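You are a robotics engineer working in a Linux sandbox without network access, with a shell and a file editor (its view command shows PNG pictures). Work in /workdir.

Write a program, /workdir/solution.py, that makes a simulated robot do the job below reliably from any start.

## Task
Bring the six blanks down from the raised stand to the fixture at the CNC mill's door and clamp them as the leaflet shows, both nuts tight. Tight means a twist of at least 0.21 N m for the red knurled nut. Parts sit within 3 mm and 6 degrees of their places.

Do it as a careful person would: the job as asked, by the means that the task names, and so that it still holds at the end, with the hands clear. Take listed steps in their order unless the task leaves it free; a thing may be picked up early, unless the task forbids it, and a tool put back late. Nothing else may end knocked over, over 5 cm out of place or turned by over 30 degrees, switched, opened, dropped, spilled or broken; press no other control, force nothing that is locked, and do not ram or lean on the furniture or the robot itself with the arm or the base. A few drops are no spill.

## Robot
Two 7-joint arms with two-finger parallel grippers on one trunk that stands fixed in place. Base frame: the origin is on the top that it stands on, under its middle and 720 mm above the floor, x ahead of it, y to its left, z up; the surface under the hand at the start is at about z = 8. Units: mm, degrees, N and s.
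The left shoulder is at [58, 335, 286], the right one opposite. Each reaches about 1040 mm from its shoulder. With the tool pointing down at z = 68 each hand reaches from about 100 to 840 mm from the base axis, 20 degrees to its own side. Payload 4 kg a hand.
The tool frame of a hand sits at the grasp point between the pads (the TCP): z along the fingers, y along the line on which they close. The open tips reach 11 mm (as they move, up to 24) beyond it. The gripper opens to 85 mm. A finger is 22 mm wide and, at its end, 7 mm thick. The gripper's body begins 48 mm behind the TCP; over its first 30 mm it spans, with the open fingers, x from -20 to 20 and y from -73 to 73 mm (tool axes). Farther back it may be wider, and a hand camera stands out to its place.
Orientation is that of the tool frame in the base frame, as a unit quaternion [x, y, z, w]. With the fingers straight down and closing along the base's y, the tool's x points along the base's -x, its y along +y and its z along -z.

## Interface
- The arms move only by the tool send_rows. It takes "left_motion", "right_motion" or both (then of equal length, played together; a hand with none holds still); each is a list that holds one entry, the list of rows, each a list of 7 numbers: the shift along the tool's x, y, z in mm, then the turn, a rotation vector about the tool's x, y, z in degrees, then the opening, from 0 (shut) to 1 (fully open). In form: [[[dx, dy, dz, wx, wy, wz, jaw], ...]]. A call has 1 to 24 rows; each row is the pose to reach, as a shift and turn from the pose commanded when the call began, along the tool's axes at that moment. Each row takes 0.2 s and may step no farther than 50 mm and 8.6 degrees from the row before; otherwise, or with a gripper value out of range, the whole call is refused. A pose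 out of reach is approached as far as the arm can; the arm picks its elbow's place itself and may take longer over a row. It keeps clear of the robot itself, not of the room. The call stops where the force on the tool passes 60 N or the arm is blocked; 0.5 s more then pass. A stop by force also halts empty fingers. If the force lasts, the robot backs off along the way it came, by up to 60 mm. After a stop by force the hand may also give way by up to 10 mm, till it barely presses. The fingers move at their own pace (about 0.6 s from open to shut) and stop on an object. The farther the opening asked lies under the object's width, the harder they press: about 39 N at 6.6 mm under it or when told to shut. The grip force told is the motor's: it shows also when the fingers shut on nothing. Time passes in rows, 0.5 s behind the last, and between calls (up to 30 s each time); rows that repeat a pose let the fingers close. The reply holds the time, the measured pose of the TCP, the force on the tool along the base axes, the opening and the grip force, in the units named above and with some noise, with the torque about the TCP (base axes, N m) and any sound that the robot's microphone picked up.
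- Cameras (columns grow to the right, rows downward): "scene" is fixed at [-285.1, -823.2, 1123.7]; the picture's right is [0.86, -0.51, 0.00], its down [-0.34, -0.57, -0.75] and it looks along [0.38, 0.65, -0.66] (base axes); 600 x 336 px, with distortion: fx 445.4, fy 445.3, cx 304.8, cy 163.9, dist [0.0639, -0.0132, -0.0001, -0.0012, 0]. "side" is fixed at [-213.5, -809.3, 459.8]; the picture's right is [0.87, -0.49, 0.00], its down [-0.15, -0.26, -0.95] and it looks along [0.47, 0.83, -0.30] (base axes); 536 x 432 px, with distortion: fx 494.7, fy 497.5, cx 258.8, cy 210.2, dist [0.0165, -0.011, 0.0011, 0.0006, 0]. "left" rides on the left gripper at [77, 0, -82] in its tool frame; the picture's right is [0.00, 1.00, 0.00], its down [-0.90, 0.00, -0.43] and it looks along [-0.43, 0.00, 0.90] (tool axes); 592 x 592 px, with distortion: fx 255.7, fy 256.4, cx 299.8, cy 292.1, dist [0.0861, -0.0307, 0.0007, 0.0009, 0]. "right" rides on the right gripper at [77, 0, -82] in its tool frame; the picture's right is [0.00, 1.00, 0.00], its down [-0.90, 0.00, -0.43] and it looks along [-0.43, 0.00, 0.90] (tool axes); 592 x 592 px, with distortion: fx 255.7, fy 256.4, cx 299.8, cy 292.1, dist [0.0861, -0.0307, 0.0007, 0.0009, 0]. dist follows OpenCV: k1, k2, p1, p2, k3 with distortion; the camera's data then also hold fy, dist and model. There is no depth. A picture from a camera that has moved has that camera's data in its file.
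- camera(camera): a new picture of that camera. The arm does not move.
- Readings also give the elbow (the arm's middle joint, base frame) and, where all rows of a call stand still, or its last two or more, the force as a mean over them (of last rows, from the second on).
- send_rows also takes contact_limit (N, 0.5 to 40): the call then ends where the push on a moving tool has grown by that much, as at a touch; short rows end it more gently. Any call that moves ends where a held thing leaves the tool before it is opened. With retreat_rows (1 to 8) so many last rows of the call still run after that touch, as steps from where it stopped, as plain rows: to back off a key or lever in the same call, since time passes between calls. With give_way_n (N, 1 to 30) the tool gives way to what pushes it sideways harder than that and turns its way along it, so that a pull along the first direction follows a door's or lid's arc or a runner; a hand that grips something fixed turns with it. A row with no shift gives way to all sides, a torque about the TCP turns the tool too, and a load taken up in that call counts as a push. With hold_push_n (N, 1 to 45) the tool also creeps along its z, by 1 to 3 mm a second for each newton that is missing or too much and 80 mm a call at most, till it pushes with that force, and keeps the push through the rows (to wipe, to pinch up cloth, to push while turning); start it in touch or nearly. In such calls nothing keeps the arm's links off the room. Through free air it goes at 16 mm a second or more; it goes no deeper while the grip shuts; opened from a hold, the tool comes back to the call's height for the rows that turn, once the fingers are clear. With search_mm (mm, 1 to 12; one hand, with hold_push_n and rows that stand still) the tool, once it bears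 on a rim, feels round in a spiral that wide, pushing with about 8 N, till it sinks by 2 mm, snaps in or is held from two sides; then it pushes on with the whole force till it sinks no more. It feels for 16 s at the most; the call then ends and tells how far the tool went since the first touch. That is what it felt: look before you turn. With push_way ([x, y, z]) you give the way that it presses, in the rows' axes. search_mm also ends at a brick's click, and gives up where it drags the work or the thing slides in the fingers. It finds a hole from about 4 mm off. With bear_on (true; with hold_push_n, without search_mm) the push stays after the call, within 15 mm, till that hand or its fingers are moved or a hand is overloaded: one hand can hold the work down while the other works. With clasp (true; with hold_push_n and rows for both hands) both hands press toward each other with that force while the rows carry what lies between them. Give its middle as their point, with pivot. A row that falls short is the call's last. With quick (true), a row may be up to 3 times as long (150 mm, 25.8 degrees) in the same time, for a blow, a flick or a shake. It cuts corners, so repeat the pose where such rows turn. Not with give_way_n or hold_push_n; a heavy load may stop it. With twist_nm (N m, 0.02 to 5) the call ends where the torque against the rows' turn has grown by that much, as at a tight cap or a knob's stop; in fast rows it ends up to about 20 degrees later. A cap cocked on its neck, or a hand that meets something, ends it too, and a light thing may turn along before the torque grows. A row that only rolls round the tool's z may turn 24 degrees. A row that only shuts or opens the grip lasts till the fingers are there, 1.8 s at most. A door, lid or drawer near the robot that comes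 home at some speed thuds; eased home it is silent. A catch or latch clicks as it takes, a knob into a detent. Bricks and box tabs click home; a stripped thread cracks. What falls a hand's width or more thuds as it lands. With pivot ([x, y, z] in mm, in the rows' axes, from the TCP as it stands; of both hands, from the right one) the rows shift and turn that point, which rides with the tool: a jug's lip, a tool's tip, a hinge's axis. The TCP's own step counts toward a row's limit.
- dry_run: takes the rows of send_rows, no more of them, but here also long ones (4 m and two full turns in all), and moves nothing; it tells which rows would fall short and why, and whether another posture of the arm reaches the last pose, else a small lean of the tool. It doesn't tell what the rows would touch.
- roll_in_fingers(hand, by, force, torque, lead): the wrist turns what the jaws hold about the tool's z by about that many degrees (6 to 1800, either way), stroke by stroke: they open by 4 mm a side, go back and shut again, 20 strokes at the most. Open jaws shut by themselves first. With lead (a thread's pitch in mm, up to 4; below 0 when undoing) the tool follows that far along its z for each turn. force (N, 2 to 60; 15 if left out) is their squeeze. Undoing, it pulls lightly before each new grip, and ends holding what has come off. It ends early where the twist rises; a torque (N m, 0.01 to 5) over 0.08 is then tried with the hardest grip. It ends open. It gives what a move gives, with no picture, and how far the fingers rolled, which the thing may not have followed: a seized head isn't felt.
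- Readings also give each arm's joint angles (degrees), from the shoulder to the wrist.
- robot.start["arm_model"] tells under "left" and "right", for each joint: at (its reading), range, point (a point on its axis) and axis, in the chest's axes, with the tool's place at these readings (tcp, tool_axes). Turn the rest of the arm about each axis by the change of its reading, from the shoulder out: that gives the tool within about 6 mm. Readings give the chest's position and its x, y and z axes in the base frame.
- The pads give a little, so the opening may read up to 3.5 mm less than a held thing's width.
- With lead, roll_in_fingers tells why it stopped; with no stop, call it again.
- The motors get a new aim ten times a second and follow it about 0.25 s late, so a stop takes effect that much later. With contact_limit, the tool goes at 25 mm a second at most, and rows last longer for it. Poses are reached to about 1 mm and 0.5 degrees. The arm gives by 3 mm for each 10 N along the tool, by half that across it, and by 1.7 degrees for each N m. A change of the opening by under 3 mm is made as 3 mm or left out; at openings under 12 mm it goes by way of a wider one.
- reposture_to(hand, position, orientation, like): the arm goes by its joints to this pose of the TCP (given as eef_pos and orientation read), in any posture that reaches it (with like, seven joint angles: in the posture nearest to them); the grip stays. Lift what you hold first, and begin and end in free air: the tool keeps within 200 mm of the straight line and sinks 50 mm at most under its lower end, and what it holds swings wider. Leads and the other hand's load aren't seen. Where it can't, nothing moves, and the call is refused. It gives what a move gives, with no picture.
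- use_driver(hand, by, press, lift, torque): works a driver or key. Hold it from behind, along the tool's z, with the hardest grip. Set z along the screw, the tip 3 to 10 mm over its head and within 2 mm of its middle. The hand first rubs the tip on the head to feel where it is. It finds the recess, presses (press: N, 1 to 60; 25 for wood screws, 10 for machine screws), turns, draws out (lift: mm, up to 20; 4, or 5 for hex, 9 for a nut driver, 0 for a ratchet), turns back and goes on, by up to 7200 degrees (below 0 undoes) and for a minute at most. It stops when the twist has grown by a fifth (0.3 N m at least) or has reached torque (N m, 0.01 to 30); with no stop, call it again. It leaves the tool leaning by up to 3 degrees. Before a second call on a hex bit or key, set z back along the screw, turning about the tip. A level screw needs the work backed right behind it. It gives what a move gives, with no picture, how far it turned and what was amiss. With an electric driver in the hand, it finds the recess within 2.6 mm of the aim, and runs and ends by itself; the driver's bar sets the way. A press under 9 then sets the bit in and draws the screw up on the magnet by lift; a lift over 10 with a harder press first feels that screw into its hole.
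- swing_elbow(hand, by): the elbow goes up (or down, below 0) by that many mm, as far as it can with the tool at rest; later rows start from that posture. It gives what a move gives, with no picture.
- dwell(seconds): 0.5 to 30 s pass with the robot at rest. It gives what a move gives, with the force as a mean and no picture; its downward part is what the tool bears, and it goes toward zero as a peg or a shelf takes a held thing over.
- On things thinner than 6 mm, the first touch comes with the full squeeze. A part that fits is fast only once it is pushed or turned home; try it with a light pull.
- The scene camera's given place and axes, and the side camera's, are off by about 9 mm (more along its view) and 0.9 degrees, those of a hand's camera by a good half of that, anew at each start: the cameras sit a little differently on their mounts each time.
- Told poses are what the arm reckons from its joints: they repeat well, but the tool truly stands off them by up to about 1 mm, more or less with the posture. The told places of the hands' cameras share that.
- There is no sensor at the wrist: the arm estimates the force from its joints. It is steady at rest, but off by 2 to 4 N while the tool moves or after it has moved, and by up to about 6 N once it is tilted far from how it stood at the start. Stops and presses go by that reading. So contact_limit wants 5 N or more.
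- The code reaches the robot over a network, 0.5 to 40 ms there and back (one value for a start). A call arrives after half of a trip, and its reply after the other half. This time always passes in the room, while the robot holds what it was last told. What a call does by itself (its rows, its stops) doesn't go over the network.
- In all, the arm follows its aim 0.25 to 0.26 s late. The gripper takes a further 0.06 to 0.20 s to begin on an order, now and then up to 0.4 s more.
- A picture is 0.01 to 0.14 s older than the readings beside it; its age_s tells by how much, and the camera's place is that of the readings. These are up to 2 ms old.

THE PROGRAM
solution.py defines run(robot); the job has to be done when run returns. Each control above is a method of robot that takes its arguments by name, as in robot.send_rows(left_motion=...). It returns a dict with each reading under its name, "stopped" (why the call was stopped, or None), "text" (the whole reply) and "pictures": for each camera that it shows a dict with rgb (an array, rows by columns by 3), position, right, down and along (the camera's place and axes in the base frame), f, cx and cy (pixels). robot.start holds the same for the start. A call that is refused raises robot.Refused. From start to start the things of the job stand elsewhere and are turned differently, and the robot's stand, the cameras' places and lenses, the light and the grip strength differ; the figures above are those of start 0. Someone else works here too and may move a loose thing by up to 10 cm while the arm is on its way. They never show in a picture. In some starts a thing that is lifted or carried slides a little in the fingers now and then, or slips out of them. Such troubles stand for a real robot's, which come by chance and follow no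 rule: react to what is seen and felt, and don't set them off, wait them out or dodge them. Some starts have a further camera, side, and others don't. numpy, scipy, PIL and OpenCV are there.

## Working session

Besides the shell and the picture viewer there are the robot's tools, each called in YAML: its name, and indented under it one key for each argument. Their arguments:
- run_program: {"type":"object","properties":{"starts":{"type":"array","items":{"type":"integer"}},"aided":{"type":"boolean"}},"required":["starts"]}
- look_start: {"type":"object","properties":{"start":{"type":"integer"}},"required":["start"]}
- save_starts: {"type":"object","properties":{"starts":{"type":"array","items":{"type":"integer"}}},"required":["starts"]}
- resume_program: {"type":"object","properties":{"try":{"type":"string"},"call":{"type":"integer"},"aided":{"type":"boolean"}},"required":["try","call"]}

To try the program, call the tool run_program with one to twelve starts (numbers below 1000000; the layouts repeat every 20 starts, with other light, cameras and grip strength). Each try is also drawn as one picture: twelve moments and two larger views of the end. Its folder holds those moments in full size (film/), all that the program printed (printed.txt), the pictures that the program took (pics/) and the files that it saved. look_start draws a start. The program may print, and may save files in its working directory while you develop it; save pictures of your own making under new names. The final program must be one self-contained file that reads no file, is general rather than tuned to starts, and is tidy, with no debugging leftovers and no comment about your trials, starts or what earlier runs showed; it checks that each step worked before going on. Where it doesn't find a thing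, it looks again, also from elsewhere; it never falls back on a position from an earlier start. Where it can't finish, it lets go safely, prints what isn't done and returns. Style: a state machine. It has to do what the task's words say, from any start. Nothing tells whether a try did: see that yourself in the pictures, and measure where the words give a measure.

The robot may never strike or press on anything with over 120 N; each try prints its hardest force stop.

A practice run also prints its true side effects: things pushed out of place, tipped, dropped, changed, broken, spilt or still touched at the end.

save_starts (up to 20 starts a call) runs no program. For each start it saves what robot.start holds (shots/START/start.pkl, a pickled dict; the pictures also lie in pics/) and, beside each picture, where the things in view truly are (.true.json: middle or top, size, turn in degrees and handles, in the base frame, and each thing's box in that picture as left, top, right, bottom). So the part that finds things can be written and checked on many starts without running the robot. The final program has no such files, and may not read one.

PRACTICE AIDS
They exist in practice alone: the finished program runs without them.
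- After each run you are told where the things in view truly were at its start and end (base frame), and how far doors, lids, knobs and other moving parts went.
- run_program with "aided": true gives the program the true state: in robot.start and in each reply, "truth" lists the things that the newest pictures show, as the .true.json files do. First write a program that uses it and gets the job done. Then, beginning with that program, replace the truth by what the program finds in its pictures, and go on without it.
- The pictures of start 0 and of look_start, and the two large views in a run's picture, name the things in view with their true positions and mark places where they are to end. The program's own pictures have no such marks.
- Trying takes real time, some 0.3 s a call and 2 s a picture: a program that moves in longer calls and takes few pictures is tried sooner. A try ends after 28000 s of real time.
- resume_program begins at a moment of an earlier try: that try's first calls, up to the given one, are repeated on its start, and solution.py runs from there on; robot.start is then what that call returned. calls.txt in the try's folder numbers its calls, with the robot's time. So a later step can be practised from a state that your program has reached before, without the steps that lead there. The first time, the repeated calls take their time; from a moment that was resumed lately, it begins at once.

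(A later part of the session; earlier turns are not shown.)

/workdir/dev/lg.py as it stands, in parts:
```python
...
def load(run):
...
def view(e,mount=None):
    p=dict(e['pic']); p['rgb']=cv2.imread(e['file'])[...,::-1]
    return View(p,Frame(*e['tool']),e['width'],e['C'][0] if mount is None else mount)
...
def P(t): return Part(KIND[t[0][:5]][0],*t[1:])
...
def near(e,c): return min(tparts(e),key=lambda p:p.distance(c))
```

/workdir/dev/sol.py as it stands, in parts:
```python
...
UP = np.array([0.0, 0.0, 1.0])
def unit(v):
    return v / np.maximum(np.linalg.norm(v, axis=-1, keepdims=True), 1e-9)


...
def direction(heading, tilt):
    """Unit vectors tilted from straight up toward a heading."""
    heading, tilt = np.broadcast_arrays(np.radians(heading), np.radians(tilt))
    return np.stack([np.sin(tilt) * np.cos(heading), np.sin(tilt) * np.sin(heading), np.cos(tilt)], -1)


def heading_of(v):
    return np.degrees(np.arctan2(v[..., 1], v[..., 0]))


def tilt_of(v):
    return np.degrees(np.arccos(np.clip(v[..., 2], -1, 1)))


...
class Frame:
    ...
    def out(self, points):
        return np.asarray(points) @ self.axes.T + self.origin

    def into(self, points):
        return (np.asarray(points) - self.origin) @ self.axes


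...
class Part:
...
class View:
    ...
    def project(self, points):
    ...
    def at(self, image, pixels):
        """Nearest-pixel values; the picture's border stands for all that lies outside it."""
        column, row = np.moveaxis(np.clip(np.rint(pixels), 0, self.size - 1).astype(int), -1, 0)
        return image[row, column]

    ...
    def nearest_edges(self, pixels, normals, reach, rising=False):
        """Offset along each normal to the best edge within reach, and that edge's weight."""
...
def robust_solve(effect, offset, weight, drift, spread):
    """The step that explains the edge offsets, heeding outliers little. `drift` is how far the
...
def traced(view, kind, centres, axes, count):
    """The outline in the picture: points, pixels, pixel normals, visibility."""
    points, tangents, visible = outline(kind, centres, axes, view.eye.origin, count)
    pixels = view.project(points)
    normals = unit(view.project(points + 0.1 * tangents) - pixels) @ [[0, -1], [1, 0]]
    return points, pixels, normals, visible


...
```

View /workdir/v/a.png

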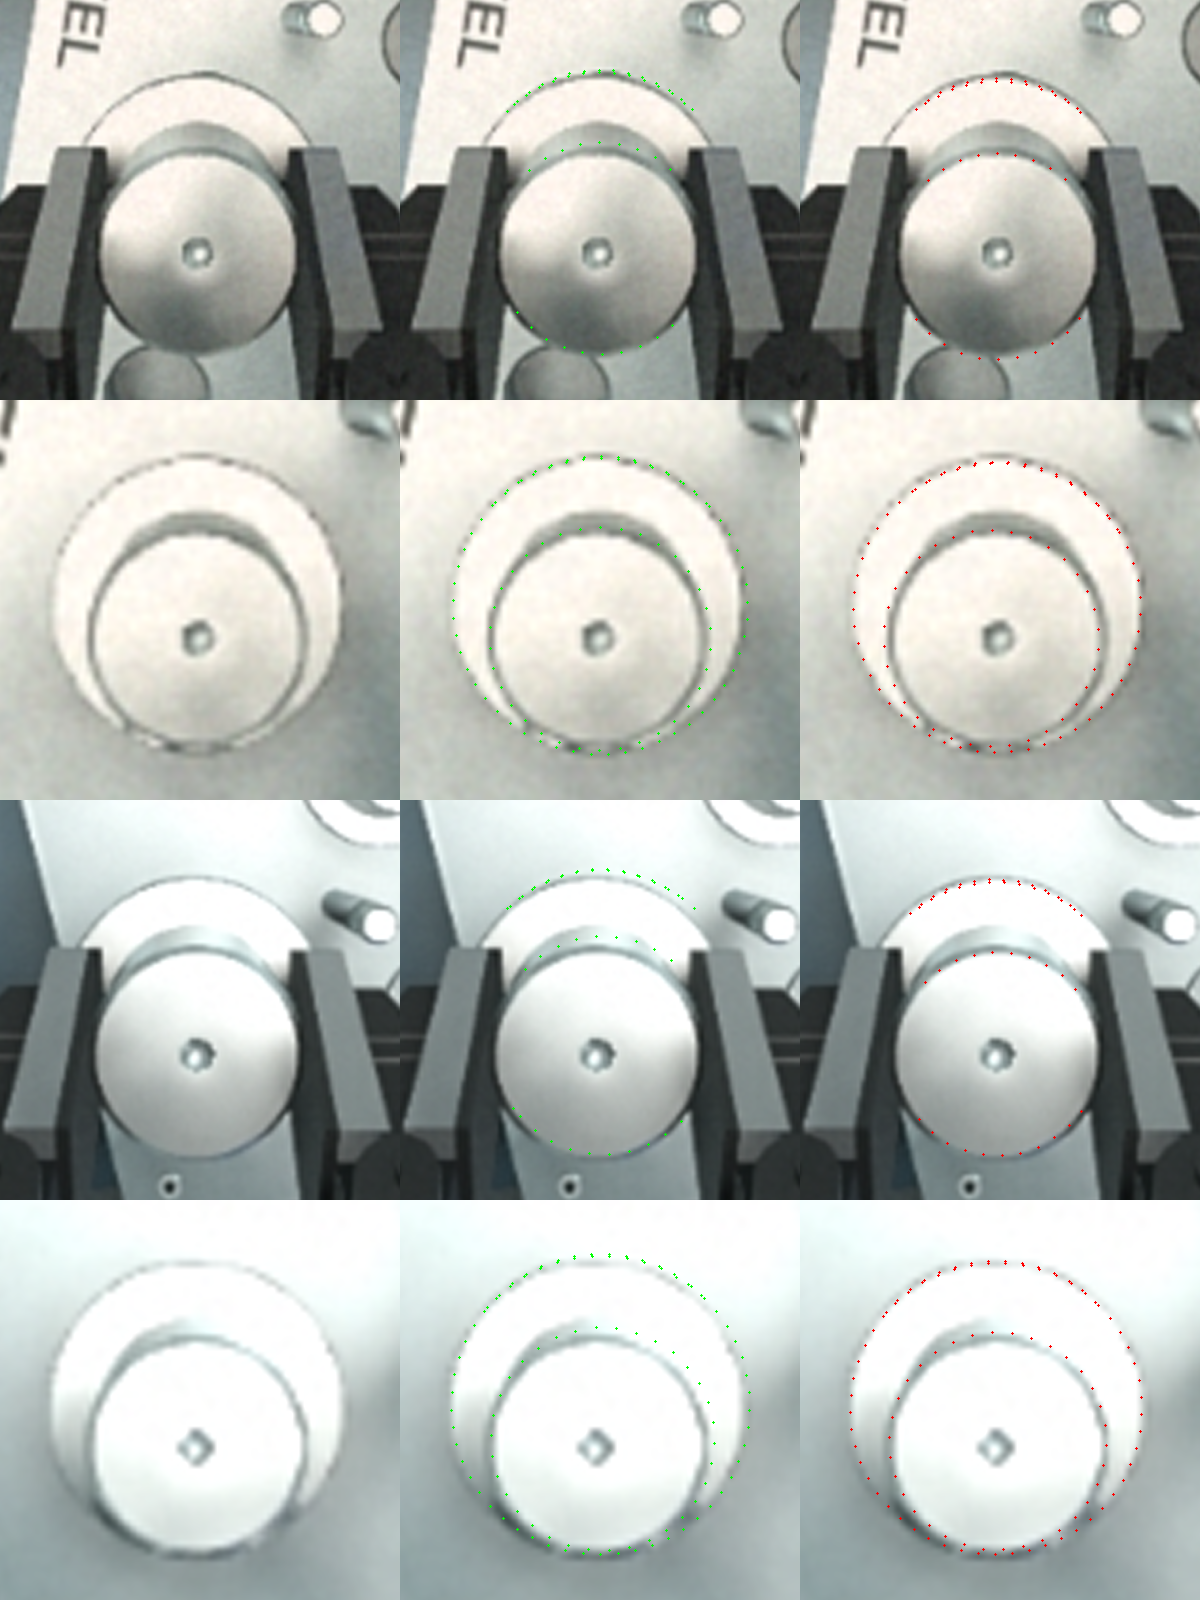

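```bash
cd /workdir && awk '/THERE True \[ 0.9  2.5/{f=1} f' runs/009_start20/printed.txt | cut -c1-420 | head -90
```

```text
  THERE True [ 0.9  2.5 -4. ] steel[249.5 318.5  84.9] tilt0@149 m0.83 <steel err[ 0.6  2.4 -4.1] t0>
== CHOOSE t=714.8 call=324 wall=1429 steel blank 3
CHOOSE: no steel blank is in sight and in reach
== RECOVER t=714.8 call=324 wall=1429 steel blank 3
== CHOOSE t=714.8 call=324 wall=1429 steel blank 3
== SEARCH t=714.8 call=324 wall=1429 steel blank 3
  717.0 r [234.7 160.3 229.7 -89.8  20. ] w85.3 g0.1 F[ 2.2 -1.   2.6] Tz0.01 q[ 95  22  41 100 -33  50  51] el74  
  PIC 74
  FOUND 33.1s steel[193.4 285.2  89. ] tilt0@-153 m0.71 <steel err[-1.6  0.2 -0. ] t0> | bell [286.2  86.9  35. ] tilt0@-73 m0.70 <bell  err[-0.8 -0.1  0. ] t0> | steel[247.7 317.1  89. ] tilt0@157 m0.68 <steel err[-1.3  1.1 -0. ] t0> | bell [151.4  87.9  35. ] tilt0@-87 m0.61 <bell  err[-0.6 -0.1  0. ] t0>
== CHOOSE t=717.0 call=327 wall=1467 steel blank 3
== SEARCH t=717.0 call=327 wall=1467 steel blank 3
  750.0 r [ 284.1   31.   229.3 -159.8   10.3] w85.3 g0.0 F[ 2.9 -1.1  2.1] Tz-0.02 q[115  25  72 105 -22  59 -16] el140  
  PIC 75
  FOUND 32.7s knurl[ 298.8 -151.9   15. ] tilt0@-124 m1.00 <red k err[-0.2  0.1 -0. ] t0> | knurl[65.4 90.3 15. ] tilt0@159 m0.98 <red k err[ 0.4  1.3 -0. ] t0> | bell [286.3  87.5  35. ] tilt0@-58 m0.93 <bell  err[-0.7  0.5 -0. ] t0> | steel[247.8 316.9  89. ] tilt0@-85 m0.85 <steel err[-1.2  0.9 -0. ] t0> | steel[194. 286.  89.] tilt0@-80 m0.84 <steel err[-1.  1. -0.] t0> | bell [151.7  89.   35. ] tilt0@-147 m0.83
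== CHOOSE t=750.0 call=330 wall=1535 steel blank 3
CHOOSE: no steel blank is in sight and in reach
== RECOVER t=750.0 call=330 wall=1535 steel blank 3
== CHOOSE t=750.0 call=330 wall=1535 steel blank 3
== SEARCH t=750.0 call=330 wall=1535 steel blank 3
  780.9 r [ 285.8   30.   229.5 -159.8    9.8] w85.3 g0.0 F[-0.5 -0.9  3.1] Tz-0.03 q[114  25  71 104 -22  60 -15] el140  
  PIC 76
  FOUND 33.4s knurl[64.6 90.6 15. ] tilt0@166 m1.00 <red k err[-0.4  1.6 -0. ] t0> | knurl[ 298.1 -151.9   15. ] tilt0@-127 m0.93 <red k err[-0.9  0.1 -0. ] t0> | bell [285.6  87.8  35. ] tilt0@171 m0.89 <bell  err[-1.4  0.8  0. ] t0> | bell [151.   89.1  35. ] tilt0@126 m0.86 <bell  err[-1.   1.1 -0. ] t0> | steel[247.3 317.2  89. ] tilt0@-77 m0.85 <steel err[-1.7  1.2 -0. ] t0> | steel[193.5 286.3  89. ] tilt0@-52 
== CHOOSE t=780.9 call=333 wall=1597 steel blank 3
== SEARCH t=780.9 call=333 wall=1597 steel blank 3
  813.9 r [214.5 -19.6 230.  -89.9  20. ] w85.3 g0.0 F[3.5 0.9 1.3] Tz0.02 q[130 -11  70 126   0  40  31] el75  
  PIC 77
  FOUND 34.6s knurl[ 298.1 -152.9   15. ] tilt0@-91 m0.97 <red k err[-0.9 -0.9 -0. ] t0> | knurl[64.  89.1 15. ] tilt0@156 m0.97 <red k err[-1.   0.1 -0. ] t0> | bell [151.4  87.9  35. ] tilt0@150 m0.86 <bell  err[-0.6 -0.1  0. ] t0> | bell [286.   86.5  35. ] tilt0@11 m0.85 <bell  err[-1.  -0.5 -0. ] t0> | steel[211.7  83.8  14.1] tilt103@-90 m0.52 <bell  err[59.7  6.5 -3.4] t0>
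== CHOOSE t=813.9 call=336 wall=1666 steel blank 3
== APPROACH t=813.9 call=336 wall=1666 steel blank 3
  846.0 r [ 280.6 -240.6  299.9  -59.8    0.1] w85.3 g0.0 F[1.4 0.  0.5] Tz-0.06 q[114 -32  55 114  26  86  55] el244  
  848.4 r [ 280.6 -240.2  300.   -59.8   -0.1] w85.3 g0.0 F[ 2.6 -0.4  1.7] Tz-0.04 q[ 69 -13  37 114   8  77  86] el73 {'hand': 'right', 'by': 57.49958223660224} 
APPROACH: no clear way for the left hand
== RECOVER t=848.4 call=339 wall=1712 steel blank 3
== CHOOSE t=848.4 call=339 wall=1712 steel blank 3
== APPROACH t=848.4 call=339 wall=1712 steel blank 3
APPROACH: no clear way for the left hand
== RECOVER t=848.4 call=339 wall=1730 steel blank 3
== CHOOSE t=848.4 call=339 wall=1730 steel blank 3
== APPROACH t=848.4 call=339 wall=1730 steel blank 3
APPROACH: no clear way for the left hand
== RECOVER t=848.4 call=339 wall=1749 steel blank 3
== CHOOSE t=848.4 call=339 wall=1749 steel blank 3
== APPROACH t=848.4 call=339 wall=1749 steel blank 3
APPROACH: no clear way for the left hand
== RECOVER t=848.4 call=339 wall=1767 steel blank 3
== CHOOSE t=848.4 call=339 wall=1767 steel blank 3
== APPROACH t=848.4 call=339 wall=1767 steel blank 3
APPROACH: no clear way for the left hand
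== RECOVER t=848.4 call=339 wall=1785 steel blank 3
== CHOOSE t=848.4 call=339 wall=1785 steel blank 3
== APPROACH t=848.4 call=339 wall=1785 steel blank 3
APPROACH: no clear way for the left hand
== RECOVER t=848.4 call=339 wall=1804 steel blank 3
== CHOOSE t=848.4 call=339 wall=1804 steel blank 3
== APPROACH t=848.4 call=339 wall=1804 steel blank 3
APPROACH: no clear way for the left hand
== RECOVER t=848.4 call=339 wall=1822 steel blank 3
== CHOOSE t=848.4 call=339 wall=1822 steel blank 3
== APPROACH t=848.4 call=339 wall=1822 steel blank 3
APPROACH: no clear way for the left hand
== RECOVER t=848.4 call=339 wall=1840 steel blank 3
== CHOOSE t=848.4 call=339 wall=1840 steel blank 3
== APPROACH t=848.4 call=339 wall=1840 steel blank 3
APPROACH: no clear way for the left hand
== RECOVER t=848.4 call=339 wall=1858 steel blank 3
== CHOOSE t=848.4 call=339 wall=1858 steel blank 3
== APPROACH t=848.4 call=339 wall=1858 steel blank 3
APPROACH: no clear way for the left hand
== FINISH t=848.4 call=339 wall=1876 steel blank 3
Not done: steel blank 3; brass blank 1; brass blank 2; brass blank 3; bell clamp over the steel blanks; bell clamp over the brass blanks; knurled nut over the steel blanks; knurled nut over the brass blanks
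```

```bash
cd /workdir && awk '/== START_THREAD/{f=1} f' runs/009_start26/printed.txt | cut -c1-200 | awk 'NR<30 || (NR>58 && NR<150)'
```

```text
== START_THREAD t=266.1 call=190 wall=483 knurled nut over the steel blanks
  268.6 r [ 212.9  417.6  135.  -110.2   24.1] w30.1 g34.7 F[ 3.2 -0.3  1.1] Tz-0.06 q[ 92  55  29  58 -26  49   4] el67  
  269.6 r [ 213.   417.6  135.  -110.3   24. ] w30.1 g33.8 F[ 3.6  2.7 -3.6] Tz-0.02 q[ 92  55  29  57 -26  49   4] el67  
pull 60.0 [ 0.1  0.  -0.  -0.1 -0. ]
  270.5 r [ 213.   417.6  135.  -110.3   24.1] w30.1 g33.6 F[3.  0.  1.3] Tz-0.03 q[ 92  55  29  58 -26  49   4] el67  
  271.4 r [ 211.   417.8  134.3 -109.9   24.1] w34.6 g0.1 F[-0.3  0.6  1. ] Tz-0.12 q[ 92  55  29  58 -26  49   4] el64  
== RUN_DOWN t=271.4 call=194 wall=493 knurled nut over the steel blanks
  272.4 r [ 211.   418.1  159.5 -109.9   23.9] w38.1 g0.1 F[0.2 0.2 0.1] Tz-0.07 q[ 93  54  31  55 -27  53   4] el68  
  274.5 r [213.1 416.  163.1 -65.3  15.1] w38.1 g0.1 F[ 1.1  0.4 -0.1] Tz0.01 q[ 77  65  16  24 -24  82  44] el13  
  275.8 r [212.  416.7 135.6 -64.8  14.8] w38.1 g0.1 F[-0.2  0.2  0.1] Tz0.12 q[ 77  66  15  26 -24  79  46] el14  
  277.6 r [212.3 416.7 135.7 -64.8  14.8] w28.7 g33.9 F[-0.5 -0.1  0.1] Tz0.09 q[ 77  66  15  26 -24  79  46] el14  
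  280.1 r [ 212.3  416.5  135.2 -134.9   14.7] w28.7 g33.5 F[ 0.1 -0.7 -0.2] Tz0.13 q[ 90  66  35  29 -25  77 -29] el45 {'twist_nm': 0.3} 
  283.9 r [212.4 416.3 134.3 -64.7  14.5] w29.7 g34.3 F[-1.7 -2.7 -0.6] Tz-0.13 q[ 78  66  16  26 -25  79  46] el15  
  286.4 r [212.3 416.4 134.1 -97.9  14.6] w29.7 g34.0 F[-0.9 -0.1  0.1] Tz-0.04 q[ 84  61  24  37 -24  70  12] el35 {'twist_nm': 0.3} ['stopped in row 6 (right hand): the torque grew by the amount ask
  289.1 r [212.5 415.8 135.1 -65.   14.9] w30.1 g33.3 F[-1.2 -1.7 -1.4] Tz0.04 q[ 77  65  14  28 -23  77  46] el13  
  291.6 r [ 211.9  416.   135.  -135.3   15.2] w30.1 g33.9 F[-0.2  0.2  0.1] Tz-0.31 q[ 90  65  34  31 -23  75 -30] el45 {'twist_nm': 0.3} 
  295.8 r [212.5 416.1 134.8 -65.   15.2] w29.7 g33.3 F[-0.6 -1.5  0.7] Tz0.15 q[ 77  65  15  29 -24  77  46] el15  
  298.3 r [ 212.3  416.3  134.6 -135.    15.2] w29.7 g34.1 F[-0.4  1.3  0.3] Tz-0.04 q[ 90  65  33  31 -22  75 -30] el44 {'twist_nm': 0.3} 
  302.1 r [212.2 415.9 134.7 -65.   15.1] w29.0 g33.9 F[-1.  -2.1  0.7] Tz-0.09 q[ 77  65  14  28 -23  77  46] el13  
  305.4 r [ 211.7  415.8  134.3 -135.3   14.7] w29.0 g33.4 F[-1.7 -1.8 -0.3] Tz0.02 q[ 90  66  34  30 -23  76 -30] el44 {'twist_nm': 0.3} 
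  309.2 r [212.4 416.1 134.1 -64.9  15.2] w30.1 g34.4 F[ 0.  -0.5  0.3] Tz-0.19 q[ 77  65  14  28 -24  77  46] el15  
  310.2 r [212.4 416.  134.2 -73.   15.2] w30.1 g34.1 F[-0.8  0.4  0.5] Tz0.1 q[ 79  63  16  33 -23  73  38] el19 {'twist_nm': 0.3} ['stopped in row 3 (right hand): the torque grew by the amount asked
  312.4 r [212.7 415.9 134.7 -65.   14.9] w29.7 g33.7 F[-1.1 -2.   1.7] Tz0.12 q[ 77  65  14  28 -23  77  45] el13  
  314.9 r [ 212.1  416.   134.5 -135.4   14.7] w29.7 g34.1 F[-0.9 -2.9  1.9] Tz0.1 q[ 89  65  32  30 -21  76 -30] el40 {'twist_nm': 0.3} 
  318.9 r [212.6 415.9 134.4 -65.   15.1] w28.7 g34.1 F[-0.9 -2.   0.3] Tz0.02 q[ 77  65  13  28 -22  77  45] el12  
  321.8 r [ 211.8  416.   133.7 -134.9   14.9] w28.7 g33.4 F[-2.6 -2.9  1. ] Tz0.04 q[ 90  65  33  30 -22  76 -30] el43 {'twist_nm': 0.3} 
  325.6 r [212.4 416.5 134.2 -64.9  15.3] w30.1 g33.9 F[-2.  -1.1 -0.6] Tz0.12 q[ 77  65  13  28 -23  77  46] el12  
  328.2 r [ 212.2  416.4  133.6 -135.2   14.9] w30.1 g33.8 F[-0.6 -0.6 -0.3] Tz0.1 q[ 90  65  34  30 -23  76 -29] el44 {'twist_nm': 0.3} 
  332.2 r [212.7 415.8 133.5 -65.   14.9] w29.7 g33.7 F[-1.5 -1.4  0.2] Tz-0.04 q[ 77  65  12  28 -22  77  45] el11  
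  429.4 r [212.5 415.9 131.2 -64.6  15. ] w30.1 g33.9 F[-1.6 -1.8  1.7] Tz0.13 q[ 76  65   7  28 -17  76  45] el5  
  431.9 r [ 212.1  416.1  131.1 -134.9   15.1] w30.1 g34.2 F[-1.7  0.9  0.5] Tz0.01 q[ 89  65  28  31 -18  74 -30] el38 {'twist_nm': 0.3} 
  435.8 r [212.8 415.3 131.  -64.8  15. ] w29.7 g33.9 F[-1.2 -2.5  0.4] Tz0.26 q[ 75  65   6  28 -16  76  44] el4  
  438.3 r [ 211.8  415.8  130.5 -134.7   14.9] w29.7 g33.7 F[-1.6 -3.6  1. ] Tz0.04 q[ 89  65  28  31 -18  75 -31] el37 {'twist_nm': 0.3} 
  441.9 r [212.4 416.5 132.1 -64.5  15.4] w29.0 g33.5 F[-1.4 -0.3  2. ] Tz0.06 q[ 75  65   6  28 -16  76  44] el4  
  444.4 r [ 212.6  416.4  131.5 -134.6   15.2] w29.0 g33.7 F[-3.2  1.4  3.2] Tz-0.05 q[ 88  64  27  32 -17  74 -30] el36 {'twist_nm': 0.3} 
  449.1 r [212.6 415.7 130.  -64.6  14.9] w30.1 g33.6 F[ 0.1 -0.5 -0.5] Tz0.17 q[ 75  65   5  28 -15  76  44] el2  
  451.6 r [ 212.   416.   129.8 -134.9   15. ] w30.1 g33.7 F[-0.7 -2.5  0.4] Tz0.05 q[ 88  65  27  31 -16  74 -31] el35 {'twist_nm': 0.3} 
  455.4 r [212.7 415.6 130.8 -64.9  15.2] w29.7 g33.9 F[-1.8 -2.3  0. ] Tz0.14 q[ 75  65   5  29 -15  75  44] el2  
  457.9 r [ 212.   416.   130.5 -134.9   14.7] w29.7 g33.3 F[-1.6 -2.8  0.8] Tz-0.09 q[ 88  65  26  30 -16  75 -31] el34 {'twist_nm': 0.3} 
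  463.4 r [212.9 415.6 130.7 -64.6  14.9] w29.0 g33.7 F[-0.9 -3.8  1.9] Tz-0.09 q[ 75  65   4  28 -14  76  44] el2  
  467.6 r [ 211.8  416.1  130.3 -134.7   15. ] w29.0 g33.9 F[-3.  -2.2  3.5] Tz0.06 q[ 88  64  26  31 -16  74 -31] el33 {'twist_nm': 0.3} 
  471.1 r [212.9 415.6 129.  -64.8  15. ] w30.1 g33.8 F[-1.3 -3.8  1.2] Tz0.04 q[ 75  65   4  29 -14  75  44] el1  
  473.6 r [ 211.7  415.9  128.5 -134.6   14.7] w30.1 g33.7 F[-3.  -1.5  1.3] Tz0.13 q[ 88  65  25  31 -15  74 -31] el31 {'twist_nm': 0.3} 
  477.2 r [212.2 416.1 128.6 -64.9  15.1] w29.7 g33.7 F[-1.6 -0.5 -0.3] Tz0.17 q[ 75  65   5  28 -15  76  44] el3  
  479.7 r [ 212.5  416.5  128.2 -134.9   14.9] w29.7 g34.1 F[-2.   0.5  0.3] Tz-0.01 q[ 88  65  24  31 -14  74 -32] el31 {'twist_nm': 0.3} 
  483.5 r [212.6 416.  129.1 -64.7  15. ] w29.0 g33.7 F[-2.  -1.3  0. ] Tz0.07 q[ 75  65   5  29 -15  75  44] el2  
  486.0 r [ 212.1  416.1  128.5 -134.4   14.8] w29.0 g34.0 F[-2.  -0.5  0.7] Tz0.11 q[ 88  65  24  31 -14  74 -31] el31 {'twist_nm': 0.3} 
  489.8 r [212.4 416.2 128.4 -64.6  14.9] w30.1 g34.1 F[-1.4  0.7  0.4] Tz0.16 q[ 75  65   5  29 -15  75  44] el1  
  491.3 r [212.3 416.4 128.  -91.4  15.1] w28.7 g33.9 F[-2.1  0.6  0.6] Tz-0.22 q[ 80  61  11  38 -14  67  17] el15 {'twist_nm': 0.3} ['stopped in row 5 (right hand): the torque grew by the amount ask
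== TIGHTEN t=491.3 call=266 wall=885 knurled nut over the steel blanks
  492.4 r [212.3 416.4 128.  -90.8  15.1] w38.1 g0.0 F[-0.2  0.6  0.2] Tz0.06 q[ 80  61  11  38 -14  67  17] el14  
  493.9 r [213.  415.5 127.9 -65.   14.9] w38.1 g0.0 F[-0.7  1.2 -0.4] Tz0.0 q[ 75  65   4  28 -13  76  43] el3  
  495.8 r [212.6 415.5 128.1 -65.   14.9] w29.0 g33.6 F[-1.   0.3 -0.5] Tz0.07 q[ 75  65   4  28 -13  75  43] el2  
  497.1 r [212.6 415.2 128.1 -69.5  14.9] w29.0 g33.5 F[-0.7 -0.3  0.6] Tz0.11 q[ 76  64   4  31 -13  73  39] el1 {'twist_nm': 0.41000000000000003} ['stopped in row 3 (right hand): the torque grew by 
  498.2 r [212.6 415.2 128.2 -69.5  14.9] w38.5 g0.1 F[-0.2  0.9 -0.2] Tz0.07 q[ 76  64   4  31 -13  73  39] el1  
  499.1 r [212.3 416.4 127.5 -71.9  14.9] w38.5 g0.1 F[0.3 1.2 0.1] Tz0.06 q[ 76  64   5  32 -13  72  36] el2  
  500.8 r [212.3 416.5 127.7 -71.9  14.9] w29.7 g33.8 F[-0.7  0.4  0.6] Tz0.02 q[ 76  64   5  32 -13  72  36] el2  
  502.1 r [212.3 416.5 127.7 -76.9  15.1] w30.1 g34.2 F[-0.2  1.8  0.4] Tz-0.04 q[ 77  63   6  34 -13  70  31] el5 {'twist_nm': 0.41000000000000003} ['stopped in row 3 (right hand): the torque grew by
  503.7 r [212.3 416.4 127.5 -76.4  15.1] w37.4 g0.2 F[ 0.   0.6 -0.1] Tz-0.05 q[ 77  63   6  34 -13  70  32] el4  
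  504.6 r [213.1 416.5 128.7 -79.   15.1] w37.4 g0.0 F[-0.2 -0.1 -0.2] Tz-0.11 q[ 77  62   7  35 -13  70  29] el5  
  506.5 r [212.4 416.3 128.4 -78.9  15. ] w30.1 g34.2 F[-1.5 -1.5  0.6] Tz-0.11 q[ 77  62   7  35 -13  70  29] el5  
  507.8 r [212.4 416.3 128.3 -84.6  15.1] w30.1 g33.8 F[-0.9  0.   0. ] Tz-0.22 q[ 78  62   8  37 -13  68  24] el7 {'twist_nm': 0.41000000000000003} ['stopped in row 3 (right hand): the torque grew by
== RELEASE t=507.8 call=278 wall=919 knurled nut over the steel blanks
  509.2 r [212.3 416.4 128.3 -83.9  15.1] w34.6 g0.0 F[-0.3 -0.6 -0.2] Tz0.09 q[ 78  62   8  36 -13  68  24] el7  
  510.8 r [212.4 416.5 188.1 -84.   15. ] w34.6 g0.0 F[-0.3 -0.3 -0.2] Tz-0.24 q[ 78  61   8  27 -12  78  22] el5  
== CHECK t=510.8 call=280 wall=923 knurled nut over the steel blanks
  511.7 r [212.4 416.6 188.3 -83.9  15.3] w47.6 g0.0 F[-0.5 -0.4 -0.2] Tz-0.34 q[ 78  61   8  28 -13  78  22] el5  
  PIC 36
  THERE True [-0.2 -0.8 -1.6] knurl[212.6 415.6 126.3] tilt0@155 m0.77 <red k err[-0.4 -0.4 -1.7] t0>
== CHOOSE t=511.7 call=282 wall=926 knurled nut over the brass blanks
== APPROACH t=511.7 call=282 wall=926 knurled nut over the brass blanks
  516.5 r [ 16.4 236.9  75.3 -49.9  29.8] w47.6 g0.1 F[-0.8 -0.3  0.9] Tz-0.06 q[ 71  40 -16 105 -37  19  82] el58  
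  PIC 37
  FOUND 0.2s knurl[ 16.4 235.9  15. ] tilt0@130 m1.00 <red k err[ 0.4 -0.1 -0. ] t0>
== GRIP t=516.5 call=285 wall=935 knurled nut over the brass blanks
  517.7 r [ 16.4 235.9  60.  -49.9  29.8] w47.6 g0.1 F[-0.7 -0.1  1.4] Tz-0.14 q[ 70  42 -18 106 -38  16  83] el67  
  520.5 r [ 16.6 236.3  14.6 -50.1  30.5] w47.6 g0.1 F[-0.2  0.6  0.8] Tz0.02 q[ 66  50 -24 107 -37   8  87] el97 {'contact_limit': 12} 
  521.9 r [ 16.6 236.3  14.5 -50.1  30.5] w30.1 g33.9 F[-0.2  0.7  0.6] Tz0.03 q[ 66  50 -24 107 -37   8  88] el97  
  523.6 r [ 15.7 235.5  76.  -50.1  29.9] w30.1 g34.4 F[ 0.7  0.  -0.9] Tz-0.01 q[ 72  40 -16 106 -39  19  83] el56  
== CARRY t=523.6 call=289 wall=945 knurled nut over the brass blanks
  526.4 r [212.8 284.8 161.2 -50.1  30.3] w30.1 g34.0 F[ 0.3  0.1 -1.2] Tz0.09 q[ 55  43 -12  78 -26  50  81] el40  
== LOWER t=526.4 call=291 wall=950 knurled nut over the brass blanks
  PIC 38
  HELD was [ 0.1  0.  15.5] 30.5 now [-0.6  0.3 16.7] 30.8  knurl[213.1 284.9 160.3] tilt0@134 m0.88 <red k err[ 0.2 -0.1 -1.7] t1>
  527.5 r [212.1 285.5 147.4 -50.1  30.8] w30.1 g33.8 F[ 0.2  0.2 -0.4] Tz-0.01 q[ 55  44 -13  79 -26  48  83] el44  
  528.4 r [212.8 284.  141.5 -50.1  30.8] w30.1 g33.9 F[0.4 0.2 0.4] Tz0.1 q[ 54  44 -13  80 -26  47  83] el44  
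  530.1 r [212.8 284.6 135.4 -50.1  30.8] w30.1 g34.2 F[2.1 1.6 2. ] Tz-0.01 q[ 54  45 -14  80 -26  46  84] el45 {'contact_limit': 12} 
== START_THREAD t=530.1 call=295 wall=958 knurled nut over the brass blanks
  535.3 r [ 212.8  284.3  134.9 -145.    30.9] w30.1 g33.5 F[2.9 2.8 2.7] Tz-0.04 q[110  44  37  89  -2  33 -49] el105  
  536.2 r [ 212.8  284.3  134.9 -145.    30.9] w30.1 g33.3 F[ 3.9  5.1 -3.7] Tz-0.03 q[110  44  37  89  -2  33 -49] el105  
pull 95.0 [0. 0. 0. 0. 0.]
  537.1 r [ 212.8  284.3  134.9 -145.    30.9] w30.1 g33.2 F[3.3 3.1 1. ] Tz-0.02 q[110  44  37  89  -2  33 -49] el105  
  538.7 r [ 211.8  283.6  134.2 -145.    30.9] w34.6 g0.1 F[0.3 0.8 1.1] Tz0.0 q[110  44  37  89  -2  33 -49] el106  
== RUN_DOWN t=538.7 call=299 wall=972 knurled nut over the brass blanks
  539.7 r [ 211.1  283.8  158.9 -144.9   30.2] w38.1 g0.1 F[0.7 1.1 0.1] Tz-0.03 q[110  42  37  87  -2  37 -48] el100  
  543.4 r [213.  284.8 163.1 -45.4   0.1] w38.1 g0.1 F[-0.5  0.  -0.2] Tz-0.11 q[72 51 -9 51  7 78 55] el26  
  544.8 r [213.3 283.9 134.7 -44.9  -0.1] w38.1 g0.0 F[-1.5  0.7 -0.8] Tz0.0 q[73 52 -7 54  6 75 56] el23  
  546.7 r [212.9 283.8 135.2 -44.9  -0.1] w29.0 g33.9 F[-2.4 -0.7  0.1] Tz0.04 q[73 52 -7 54  6 75 56] el23  
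  551.0 r [212.4 285.1 134.3  90.1   0. ] w29.0 g34.3 F[-2.1  1.8 -0.2] Tz-0.19 q[  98   62   64   55  -53   87 -140] el150 {'twist_nm': 0.3} 
  556.4 r [212.2 284.4 134.2 -44.6  -0.1] w30.1 g33.7 F[-0.7  0.8  0.9] Tz0.16 q[ 57  62 -57  53  48  84  36] el142  
  561.1 r [212.3 284.  133.6  90.3   0.3] w30.1 g33.8 F[-0.1  1.1  0.1] Tz0.12 q[  98   62   64   55  -52   88 -140] el149 {'twist_nm': 0.3} 
  567.3 r [212.5 284.1 134.3 -44.8  -0.3] w29.0 g33.5 F[-0.8 -1.4  1.3] Tz0.01 q[ 57  62 -57  53  48  84  36] el141  
  572.2 r [212.3 284.4 133.3  90.2   0.1] w29.0 g33.8 F[-0.4 -0.4  0.3] Tz-0.05 q[  98   62   64   56  -53   87 -140] el150 {'twist_nm': 0.3} 
  577.5 r [212.5 284.4 132.7 -44.6  -0.2] w30.1 g33.8 F[-0.1  0.1 -0.7] Tz0.03 q[ 57  62 -57  53  48  84  36] el142  
  582.1 r [212.3 284.4 132.2  90.3   0.2] w30.1 g34.2 F[ 0.1  1.6 -2.1] Tz0.13 q[  98   62   64   56  -53   87 -140] el151 {'twist_nm': 0.3} 
  587.6 r [212.3 284.5 132.4 -44.8  -0.3] w29.0 g33.0 F[ 0.2  0.5 -0.1] Tz-0.1 q[ 57  62 -58  53  49  84  35] el143  
  594.0 r [212.5 284.3 131.8 114.    0.2] w29.0 g33.7 F[-0.4  0.5 -0.2] Tz0.04 q[  94   57   49   56  -40   81 -121] el111 {'twist_nm': 0.3} ['stopped in row 10 (right hand): the torque grew by the am
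  599.9 r [212.6 284.1 131.9 -44.9   0. ] w30.1 g33.5 F[-0.5  0.4  2.4] Tz-0.04 q[ 57  62 -58  53  49  84  35] el144  
  605.2 r [212.4 284.6 131.3  90.2  -0.2] w29.7 g34.1 F[-0.5 -0.6  2.3] Tz-0.11 q[  99   62   64   56  -53   87 -140] el153 {'twist_nm': 0.3} 
  610.2 r [212.9 283.8 129.2 -45.    0. ] w29.7 g33.8 F[-0.6  0.9 -0.4] Tz0.1 q[ 57  63 -58  54  49  84  35] el146  
  614.9 r [212.  284.5 128.7  90.   -0.2] w29.0 g33.9 F[-0.6  1.9 -1.9] Tz0.17 q[  99   62   64   57  -53   86 -140] el153 {'twist_nm': 0.3} 
  621.1 r [212.3 284.2 129.9 -44.9   0.1] w30.1 g33.9 F[-0.3  0.6  1.9] Tz0.04 q[ 57  62 -57  54  48  83  36] el143  
  625.0 r [212.4 284.  129.   89.8  -0.2] w30.1 g33.8 F[-0.3 -0.6 -0.2] Tz0.01 q[  99   62   65   57  -53   86 -140] el154 {'twist_nm': 0.3} 
  630.1 r [212.5 284.2 127.6 -44.9   0.2] w29.0 g32.9 F[ 0.1 -0.1 -0.2] Tz-0.09 q[ 57  63 -58  54  49  83  35] el145  
  635.6 r [ 212.4  284.2  127.3 -161.4    0.1] w29.0 g33.4 F[-0.2  2.  -0.8] Tz0.0 q[ 63  56 -35  54  30  77 -73] el90 {'twist_nm': 0.3} 
  640.3 r [212.6 284.3 127.1  90.2   0.1] w29.0 g33.7 F[-0.9  0.7 -0.4] Tz-0.16 q[  71   53  -13   54   11   74 -172] el38 {'twist_nm': 0.3} 
  646.1 r [212.8 284.  128.  -45.    0.1] w30.1 g34.1 F[-1.4  0.2 -0.6] Tz0.06 q[ 56  64 -62  54  53  86  34] el157  
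  650.6 r [ 213.   284.5  127.6 -157.    -0.1] w28.7 g33.4 F[-0.6  0.5  0.1] Tz-0.08 q[ 60  58 -42  54  36  78 -71] el108 {'twist_nm': 0.3} ['stopped in row 15 (right hand): the torque grew by the amo
== TIGHTEN t=650.6 call=324 wall=1191 knurled nut over the brass blanks
  652.3 r [ 213.   284.2  126.4 -156.5   -0.1] w38.1 g0.0 F[-0.4  0.5  0.1] Tz0.17 q[ 60  58 -42  54  36  78 -71] el108  
```

```bash
cd /workdir/dev && cat > a2.py <<'EOF'
from lg import *
import sol
def fit2(view, guess, spread, reaches=(5, 3, 2, 2), swell=0.4, held=False, count=48):
    part = Part(guess.kind, guess.centre.copy(), guess.axis.copy())
    hinge = direction(heading_of(part.axis) + 90.0, 90.0)
    hinges = np.array([hinge, np.cross(part.axis, hinge)])
    spread, drift = np.array([*spread, spread[-1], swell], float), np.zeros(6)
    for reach in reaches:
        *trace, visible = traced(view, part.kind, part.centre[None], part.axis[None], count)
        op=view.at(view.open_area, trace[1])
        if held:
            op=op|(np.abs(view.tool.into(trace[0])[...,1])<part.kind.width/2-held)
        seen = visible & op
        points, pixels, normals = (values[seen] for values in trace)
        arms=points-part.centre
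        outward=unit(arms-np.outer(arms@part.axis,part.axis))
        steps = [*np.eye(3), *np.cross(np.radians(hinges)[:, None], arms), outward]
        effect = np.column_stack([((view.project(points + step) - pixels) * normals).sum(1) for step in steps])
        agreement = (view.at(view.grain, pixels) * (normals @ (1, -1j)) ** 2).real
        off,w=view.nearest_edges(pixels, normals, reach)
        drift[5]=0
        change, miss = robust_solve(effect, off, w, drift, spread)
        drift += change
        part.centre = guess.centre + drift[:3]
        part.axis = Rotation.from_rotvec(change[3:5] @ hinges, degrees=True).apply(part.axis)
        part.match = np.mean((w > 0.15) & (np.abs(miss) < 1.0) & (agreement > 0.1))
    part.swell=drift[5]
    return part
if __name__=='__main__':
  for run in ('009_start26','009_start20'):
    L=load(run)
    for i,e in enumerate(L):
        if 'held' in e:
            v=view(e); o=P(e['held'][0]); g=Part(o.kind,v.tool.out(o.centre),v.tool.axes@o.axis); t=near(e,g.centre)
            s=f'H{i} {g.kind.name[:5]} prior{(g.centre-t.centre).round(1)}'
            for kw in (dict(spread=(1.5,1.5,1.5,1)),dict(spread=(1.5,1.5,1.5,1),held=1),dict(spread=(1,1,.3,.2),held=1)):
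                f=fit2(v,g,**kw); s+=f' | {(f.centre-t.centre).round(1)} t{tilt_of(f.axis):.1f} s{f.swell:.2f} m{f.match:.2f}'
            print(s,t.t['tilt'])
    for i,e in enumerate(L[:45]):
        if 'expected' in e:
            v=view(e); g=P(e['expected']); t=near(e,g.centre)
            s=f'T{i} {g.kind.name[:5]} prior{(g.centre-t.centre).round(1)}'
            for dz in (0,-12):
                f=fit2(v,Part(g.kind,g.centre+dz*UP,UP),(3,3,2,1)); s+=f' | {(f.centre-g.centre-dz*UP).round(1)} t{tilt_of(f.axis):.1f} s{f.swell:.2f} m{f.match:.2f}'
            print(s)
EOF
python3 a2.py
```

```text
H11 steel prior[-0.   0.1  0.5] | [0.4 0.7 0.1] t1.3 s-0.04 m0.93 | [0.3 0.7 0.1] t1.2 s-0.09 m0.84 | [0.1 0.8 0.4] t0.1 s-0.34 m0.72 0
H14 steel prior[ 0.7 -0.1 -0. ] | [ 0.9  0.4 -0.2] t1.4 s0.07 m0.92 | [ 0.6  0.6 -0.2] t0.3 s-0.18 m0.83 | [1.  0.6 0. ] t0.6 s-0.28 m0.91 1
H17 steel prior[-0.3  0.4 -0.2] | [ 0.1  1.  -0.9] t1.0 s-0.25 m0.92 | [ 0.2  1.1 -0.9] t1.0 s-0.27 m0.85 | [-0.2  0.9 -0.3] t0.5 s-0.33 m0.78 1
H20 brass prior[0.4 0.8 1.4] | [0.8 0.8 1.4] t1.3 s-0.29 m0.81 | [0.5 0.6 1.5] t2.1 s-0.45 m0.87 | [-0.1  0.9  1.3] t0.2 s-0.19 m0.88 0
H23 brass prior[ 0.2 -1.2  0.4] | [ 0.2 -0.7  0.5] t2.3 s-0.36 m0.98 | [ 0.2 -0.7  0.6] t2.4 s-0.38 m0.95 | [-0.2 -0.7  0.4] t0.2 s0.01 m0.82 0
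H26 brass prior[ 0.1 -0.5 -0.1] | [ 0.6 -0.5  0.4] t2.4 s-0.26 m0.93 | [ 0.5 -0.6  0.3] t2.6 s-0.31 m0.90 | [-0.1 -0.6 -0.1] t0.6 s0.05 m0.91 1
H29 bell  prior[-0.2 -0.6 -0.5] | [ 0.3 -1.  -1.8] t1.1 s-0.05 m0.87 | [ 0.3 -1.1 -1.9] t1.4 s-0.12 m0.90 | [-0.1 -0.5 -0.5] t0.3 s-0.03 m0.83 0
H32 bell  prior[ 0.3 -0.3 -0.1] | [0.6 0.1 0.9] t0.3 s-0.02 m0.74 | [0.5 0.4 1.2] t0.8 s-0.16 m0.79 | [ 0.7 -0.1 -0. ] t0.3 s0.01 m0.59 0
H35 knurl prior[-1.3  0.4 -0.1] | [-0.3 -0.5 -1.2] t0.7 s-0.07 m0.89 | [-0.3 -0.4 -1.2] t0.6 s-0.08 m0.85 | [-0.5 -0.2 -0.2] t0.4 s-0.20 m0.79 1
H38 knurl prior[-0.1 -0.4 -0.3] | [ 0.1 -0.1 -1.4] t0.5 s-0.04 m0.86 | [ 0.1 -0.1 -1.5] t0.4 s-0.05 m0.82 | [-0.1  0.1 -0.4] t0.3 s-0.16 m0.73 1
T12 steel prior[ 0.5  0.5 -0.1] | [ 0.  -0.  -1.4] t1.7 s-0.27 m0.97 | [0.7 1.  1.4] t1.2 s0.31 m0.79
T15 steel prior[ 0.4  0.7 -0.1] | [ 0.1 -0.4 -1.3] t2.1 s-0.17 m0.91 | [0.4 1.1 0.5] t1.6 s-0.05 m0.87
T18 steel prior[ 0.4  0.9 -0.1] | [-0.1 -0.  -1.3] t1.6 s-0.25 m0.92 | [-0.4  0.9  1.1] t0.6 s0.35 m0.74
T21 brass prior[ 0.6  0.5 -0.1] | [-0.1 -0.5  1. ] t2.2 s0.04 m0.92 | [-0.4 -0.5  1. ] t0.4 s0.36 m0.73
T24 brass prior[ 0.5 -0.3 -0.1] | [0.  0.  0.6] t0.9 s0.12 m0.94 | [ 0.3 -0.9  1.1] t0.4 s0.42 m0.78
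T27 brass prior[ 0.5 -0.1 -0.1] | [-0.4  0.1  0.4] t1.3 s0.10 m0.92 | [ 0.8 -1.4  2. ] t2.5 s0.15 m0.80
T30 bell  prior[-0.2 -0.6 -0.1] | [-0.2 -0.6  1.1] t1.2 s-0.05 m0.83 | [ 0.7 -1.9  4.9] t1.8 s0.58 m0.83
T33 bell  prior[-0.4 -0.6 -0.1] | [-0.3  0.6  1.5] t1.1 s-0.19 m0.83 | [-0.1  0.9  5.1] t0.7 s0.34 m0.72
T36 knurl prior[-0.2  0.4 -0.1] | [-0.2 -0.7 -1.1] t0.3 s-0.06 m0.77 | [-0.3 -0.1  0.4] t0.2 s-0.10 m0.43
T39 knurl prior[-0.4  0.4 -0.1] | [ 0.1 -0.6 -0.8] t0.8 s-0.12 m0.91 | [-0.2 -0.2 -0.1] t0.4 s0.03 m0.40
H11 steel prior[-0.3 -0.4 -0.8] | [-0.7 -1.  -0.8] t2.1 s-0.38 m0.84 | [-0.8 -1.  -0.8] t2.0 s-0.38 m0.83 | [-0.1 -1.1 -0.8] t0.2 s-0.38 m0.89 0
H15 steel prior[ 0.7  0.7 -0.2] | [ 0.6  0.9 -0.7] t1.5 s-0.22 m0.93 | [ 0.6  0.9 -0.8] t1.4 s-0.26 m0.90 | [ 0.4  0.7 -0.3] t0.3 s-0.32 m0.79 0
H21 steel prior[ 1.  -0.6  0.2] | [ 0.9 -0.5 -0. ] t0.8 s-0.38 m0.90 | [ 0.7 -0.6 -0. ] t0.8 s-0.40 m0.85 | [ 0.6 -0.4  0.2] t0.4 s-0.28 m0.74 0
H27 steel prior[ 0.7 -0.5 -0.4] | [ 1.  -0.3 -0.8] t1.6 s-0.04 m0.93 | [ 1.  -0.3 -0.8] t1.6 s-0.03 m0.87 | [ 0.7 -0.4 -0.5] t0.4 s-0.18 m0.74 0
H34 steel prior[ 0.  -0.2 -0. ] | [ 0.5 -0.5 -0.2] t1.0 s-0.25 m0.82 | [ 0.5 -0.6 -0.1] t1.3 s-0.23 m0.76 | [ 0.2 -0.6 -0. ] t0.1 s-0.19 m0.81 0
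H40 steel prior[ 1.1 -0.4  0.2] | [ 1.3 -0.6 -0.2] t1.5 s-0.05 m0.91 | [ 1.3 -0.6 -0.2] t1.5 s-0.05 m0.89 | [ 0.9 -0.8  0.1] t0.1 s-0.19 m0.72 0
H46 steel prior[ 0.8 -0.5  0.3] | [ 0.9 -0.6 -0.1] t0.8 s-0.22 m0.86 | [ 1.  -0.4 -0.2] t1.9 s-0.03 m0.89 | [ 0.7 -0.5  0.2] t0.8 s-0.23 m0.74 1
H52 steel prior[ 1.4 -0.7 -0.3] | [ 1.2 -0.6 -0.6] t0.6 s-0.41 m0.88 | [ 0.9 -0.6 -0.8] t1.2 s-0.13 m0.84 | [ 1.3 -0.2 -0.3] t0.5 s-0.28 m0.85 0
H58 steel prior[ 0.3 -0.8 -0.4] | [ 0.5 -0.9 -0.7] t1.4 s-0.03 m0.93 | [ 0.4 -1.  -0.7] t1.5 s-0.02 m0.92 | [ 0.2 -1.1 -0.5] t0.2 s-0.20 m0.81 0
H64 steel prior[ 0.9 -0.6  0.1] | [ 1.3 -0.7 -0.1] t0.3 s-0.39 m0.89 | [ 1.  -0.7 -0.3] t1.7 s-0.03 m0.88 | [ 1.1 -0.7  0.1] t0.2 s-0.33 m0.76 0
H70 steel prior[ 0.8 -0.2 -0.1] | [ 1.4 -0.7 -0.1] t1.2 s-0.04 m0.95 | [ 1.4 -0.7 -0.1] t1.2 s-0.06 m0.89 | [ 1.3 -0.7 -0.2] t0.8 s-0.09 m0.80 1
T12 steel prior[-0.3 -0.2 -0.1] | [-0.5 -0.1 -0.9] t1.4 s-0.49 m0.87 | [ 0.2 -1.3  0.8] t1.2 s-0.17 m0.85
T13 steel prior[-0.3 -0.2 -0.1] | [ 0.4 -0.5 -0.3] t0.4 s-0.20 m0.82 | [-1.8  2.   0.8] t1.5 s-0.03 m0.72
T16 steel prior[ 1.   0.2 -0.3] | [-0.4 -0.1 -1. ] t0.7 s-0.30 m0.87 | [0.3 2.  1. ] t1.6 s-0.05 m0.92
T17 steel prior[ 1.   0.2 -0.3] | [-0.1  0.1 -1.3] t1.1 s-0.56 m0.81 | [0.7 1.6 0.4] t1.1 s-0.23 m0.93
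T18 steel prior[ 1.   0.2 -0.3] | [-0.8 -0.1 -0.9] t0.8 s-0.61 m0.90 | [-0.1  4.   0.9] t0.3 s-0.22 m0.94
T22 steel prior[-0.3 -0.  -0.1] | [ 0.4 -0.4 -0.9] t1.0 s-0.41 m0.94 | [ 2.1 -1.7  1.7] t0.8 s0.17 m0.92
T23 steel prior[-0.3 -0.  -0.1] | [-0.8  0.5 -1. ] t0.9 s-0.49 m0.87 | [0.3 4.1 1.3] t1.0 s-0.04 m0.87
T24 steel prior[-0.3 -0.  -0.1] | [-0.2  1.5 -0.6] t0.4 s-0.39 m0.89 | [1.  3.9 0.7] t0.7 s0.12 m0.49
T28 steel prior[ 0.7 -0.  -0.1] | [ 0.2 -0.3 -0.9] t1.0 s-0.46 m0.92 | [ 1.6 -1.4  1.3] t0.9 s0.23 m0.91
T29 steel prior[ 0.7 -0.  -0.1] | [-0.1  0.9 -0.7] t0.6 s-0.56 m0.87 | [0.9 4.7 1.2] t0.6 s-0.04 m0.87
T30 steel prior[ 0.7 -0.  -0.1] | [ 0.2  0.6 -0.3] t0.4 s-0.47 m0.91 | [2.2 5.5 1. ] t0.9 s0.19 m0.72
T35 steel prior[ 0.7 -0.  -0.1] | [ 0.1 -0.5 -1. ] t0.8 s-0.43 m0.85 | [ 1.9 -1.6  1.6] t0.9 s0.11 m0.95
T36 steel prior[ 0.7 -0.  -0.1] | [-0.8  0.8 -0.9] t0.7 s-0.54 m0.88 | [0.3 4.5 1.1] t0.8 s-0.03 m0.88
T37 steel prior[ 0.7 -0.  -0.1] | [-0.1  1.3 -0.4] t0.1 s-0.39 m0.87 | [1.1 3.9 0.5] t0.9 s0.14 m0.51
T41 steel prior[ 0.7 -0.  -0.1] | [-0.  -0.4 -1.2] t1.2 s-0.46 m0.93 | [ 1.6 -1.5  1.5] t1.3 s-0.05 m0.98
T42 steel prior[ 0.7 -0.  -0.1] | [-0.3  0.1 -0.8] t0.6 s-0.58 m0.88 | [0.9 3.9 1.1] t0.7 s-0.05 m0.90
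T43 steel prior[ 0.7 -0.  -0.1] | [-0.2  1.1 -0.5] t0.4 s-0.44 m0.92 | [0.9 3.6 0.6] t0.6 s0.10 m0.55
```

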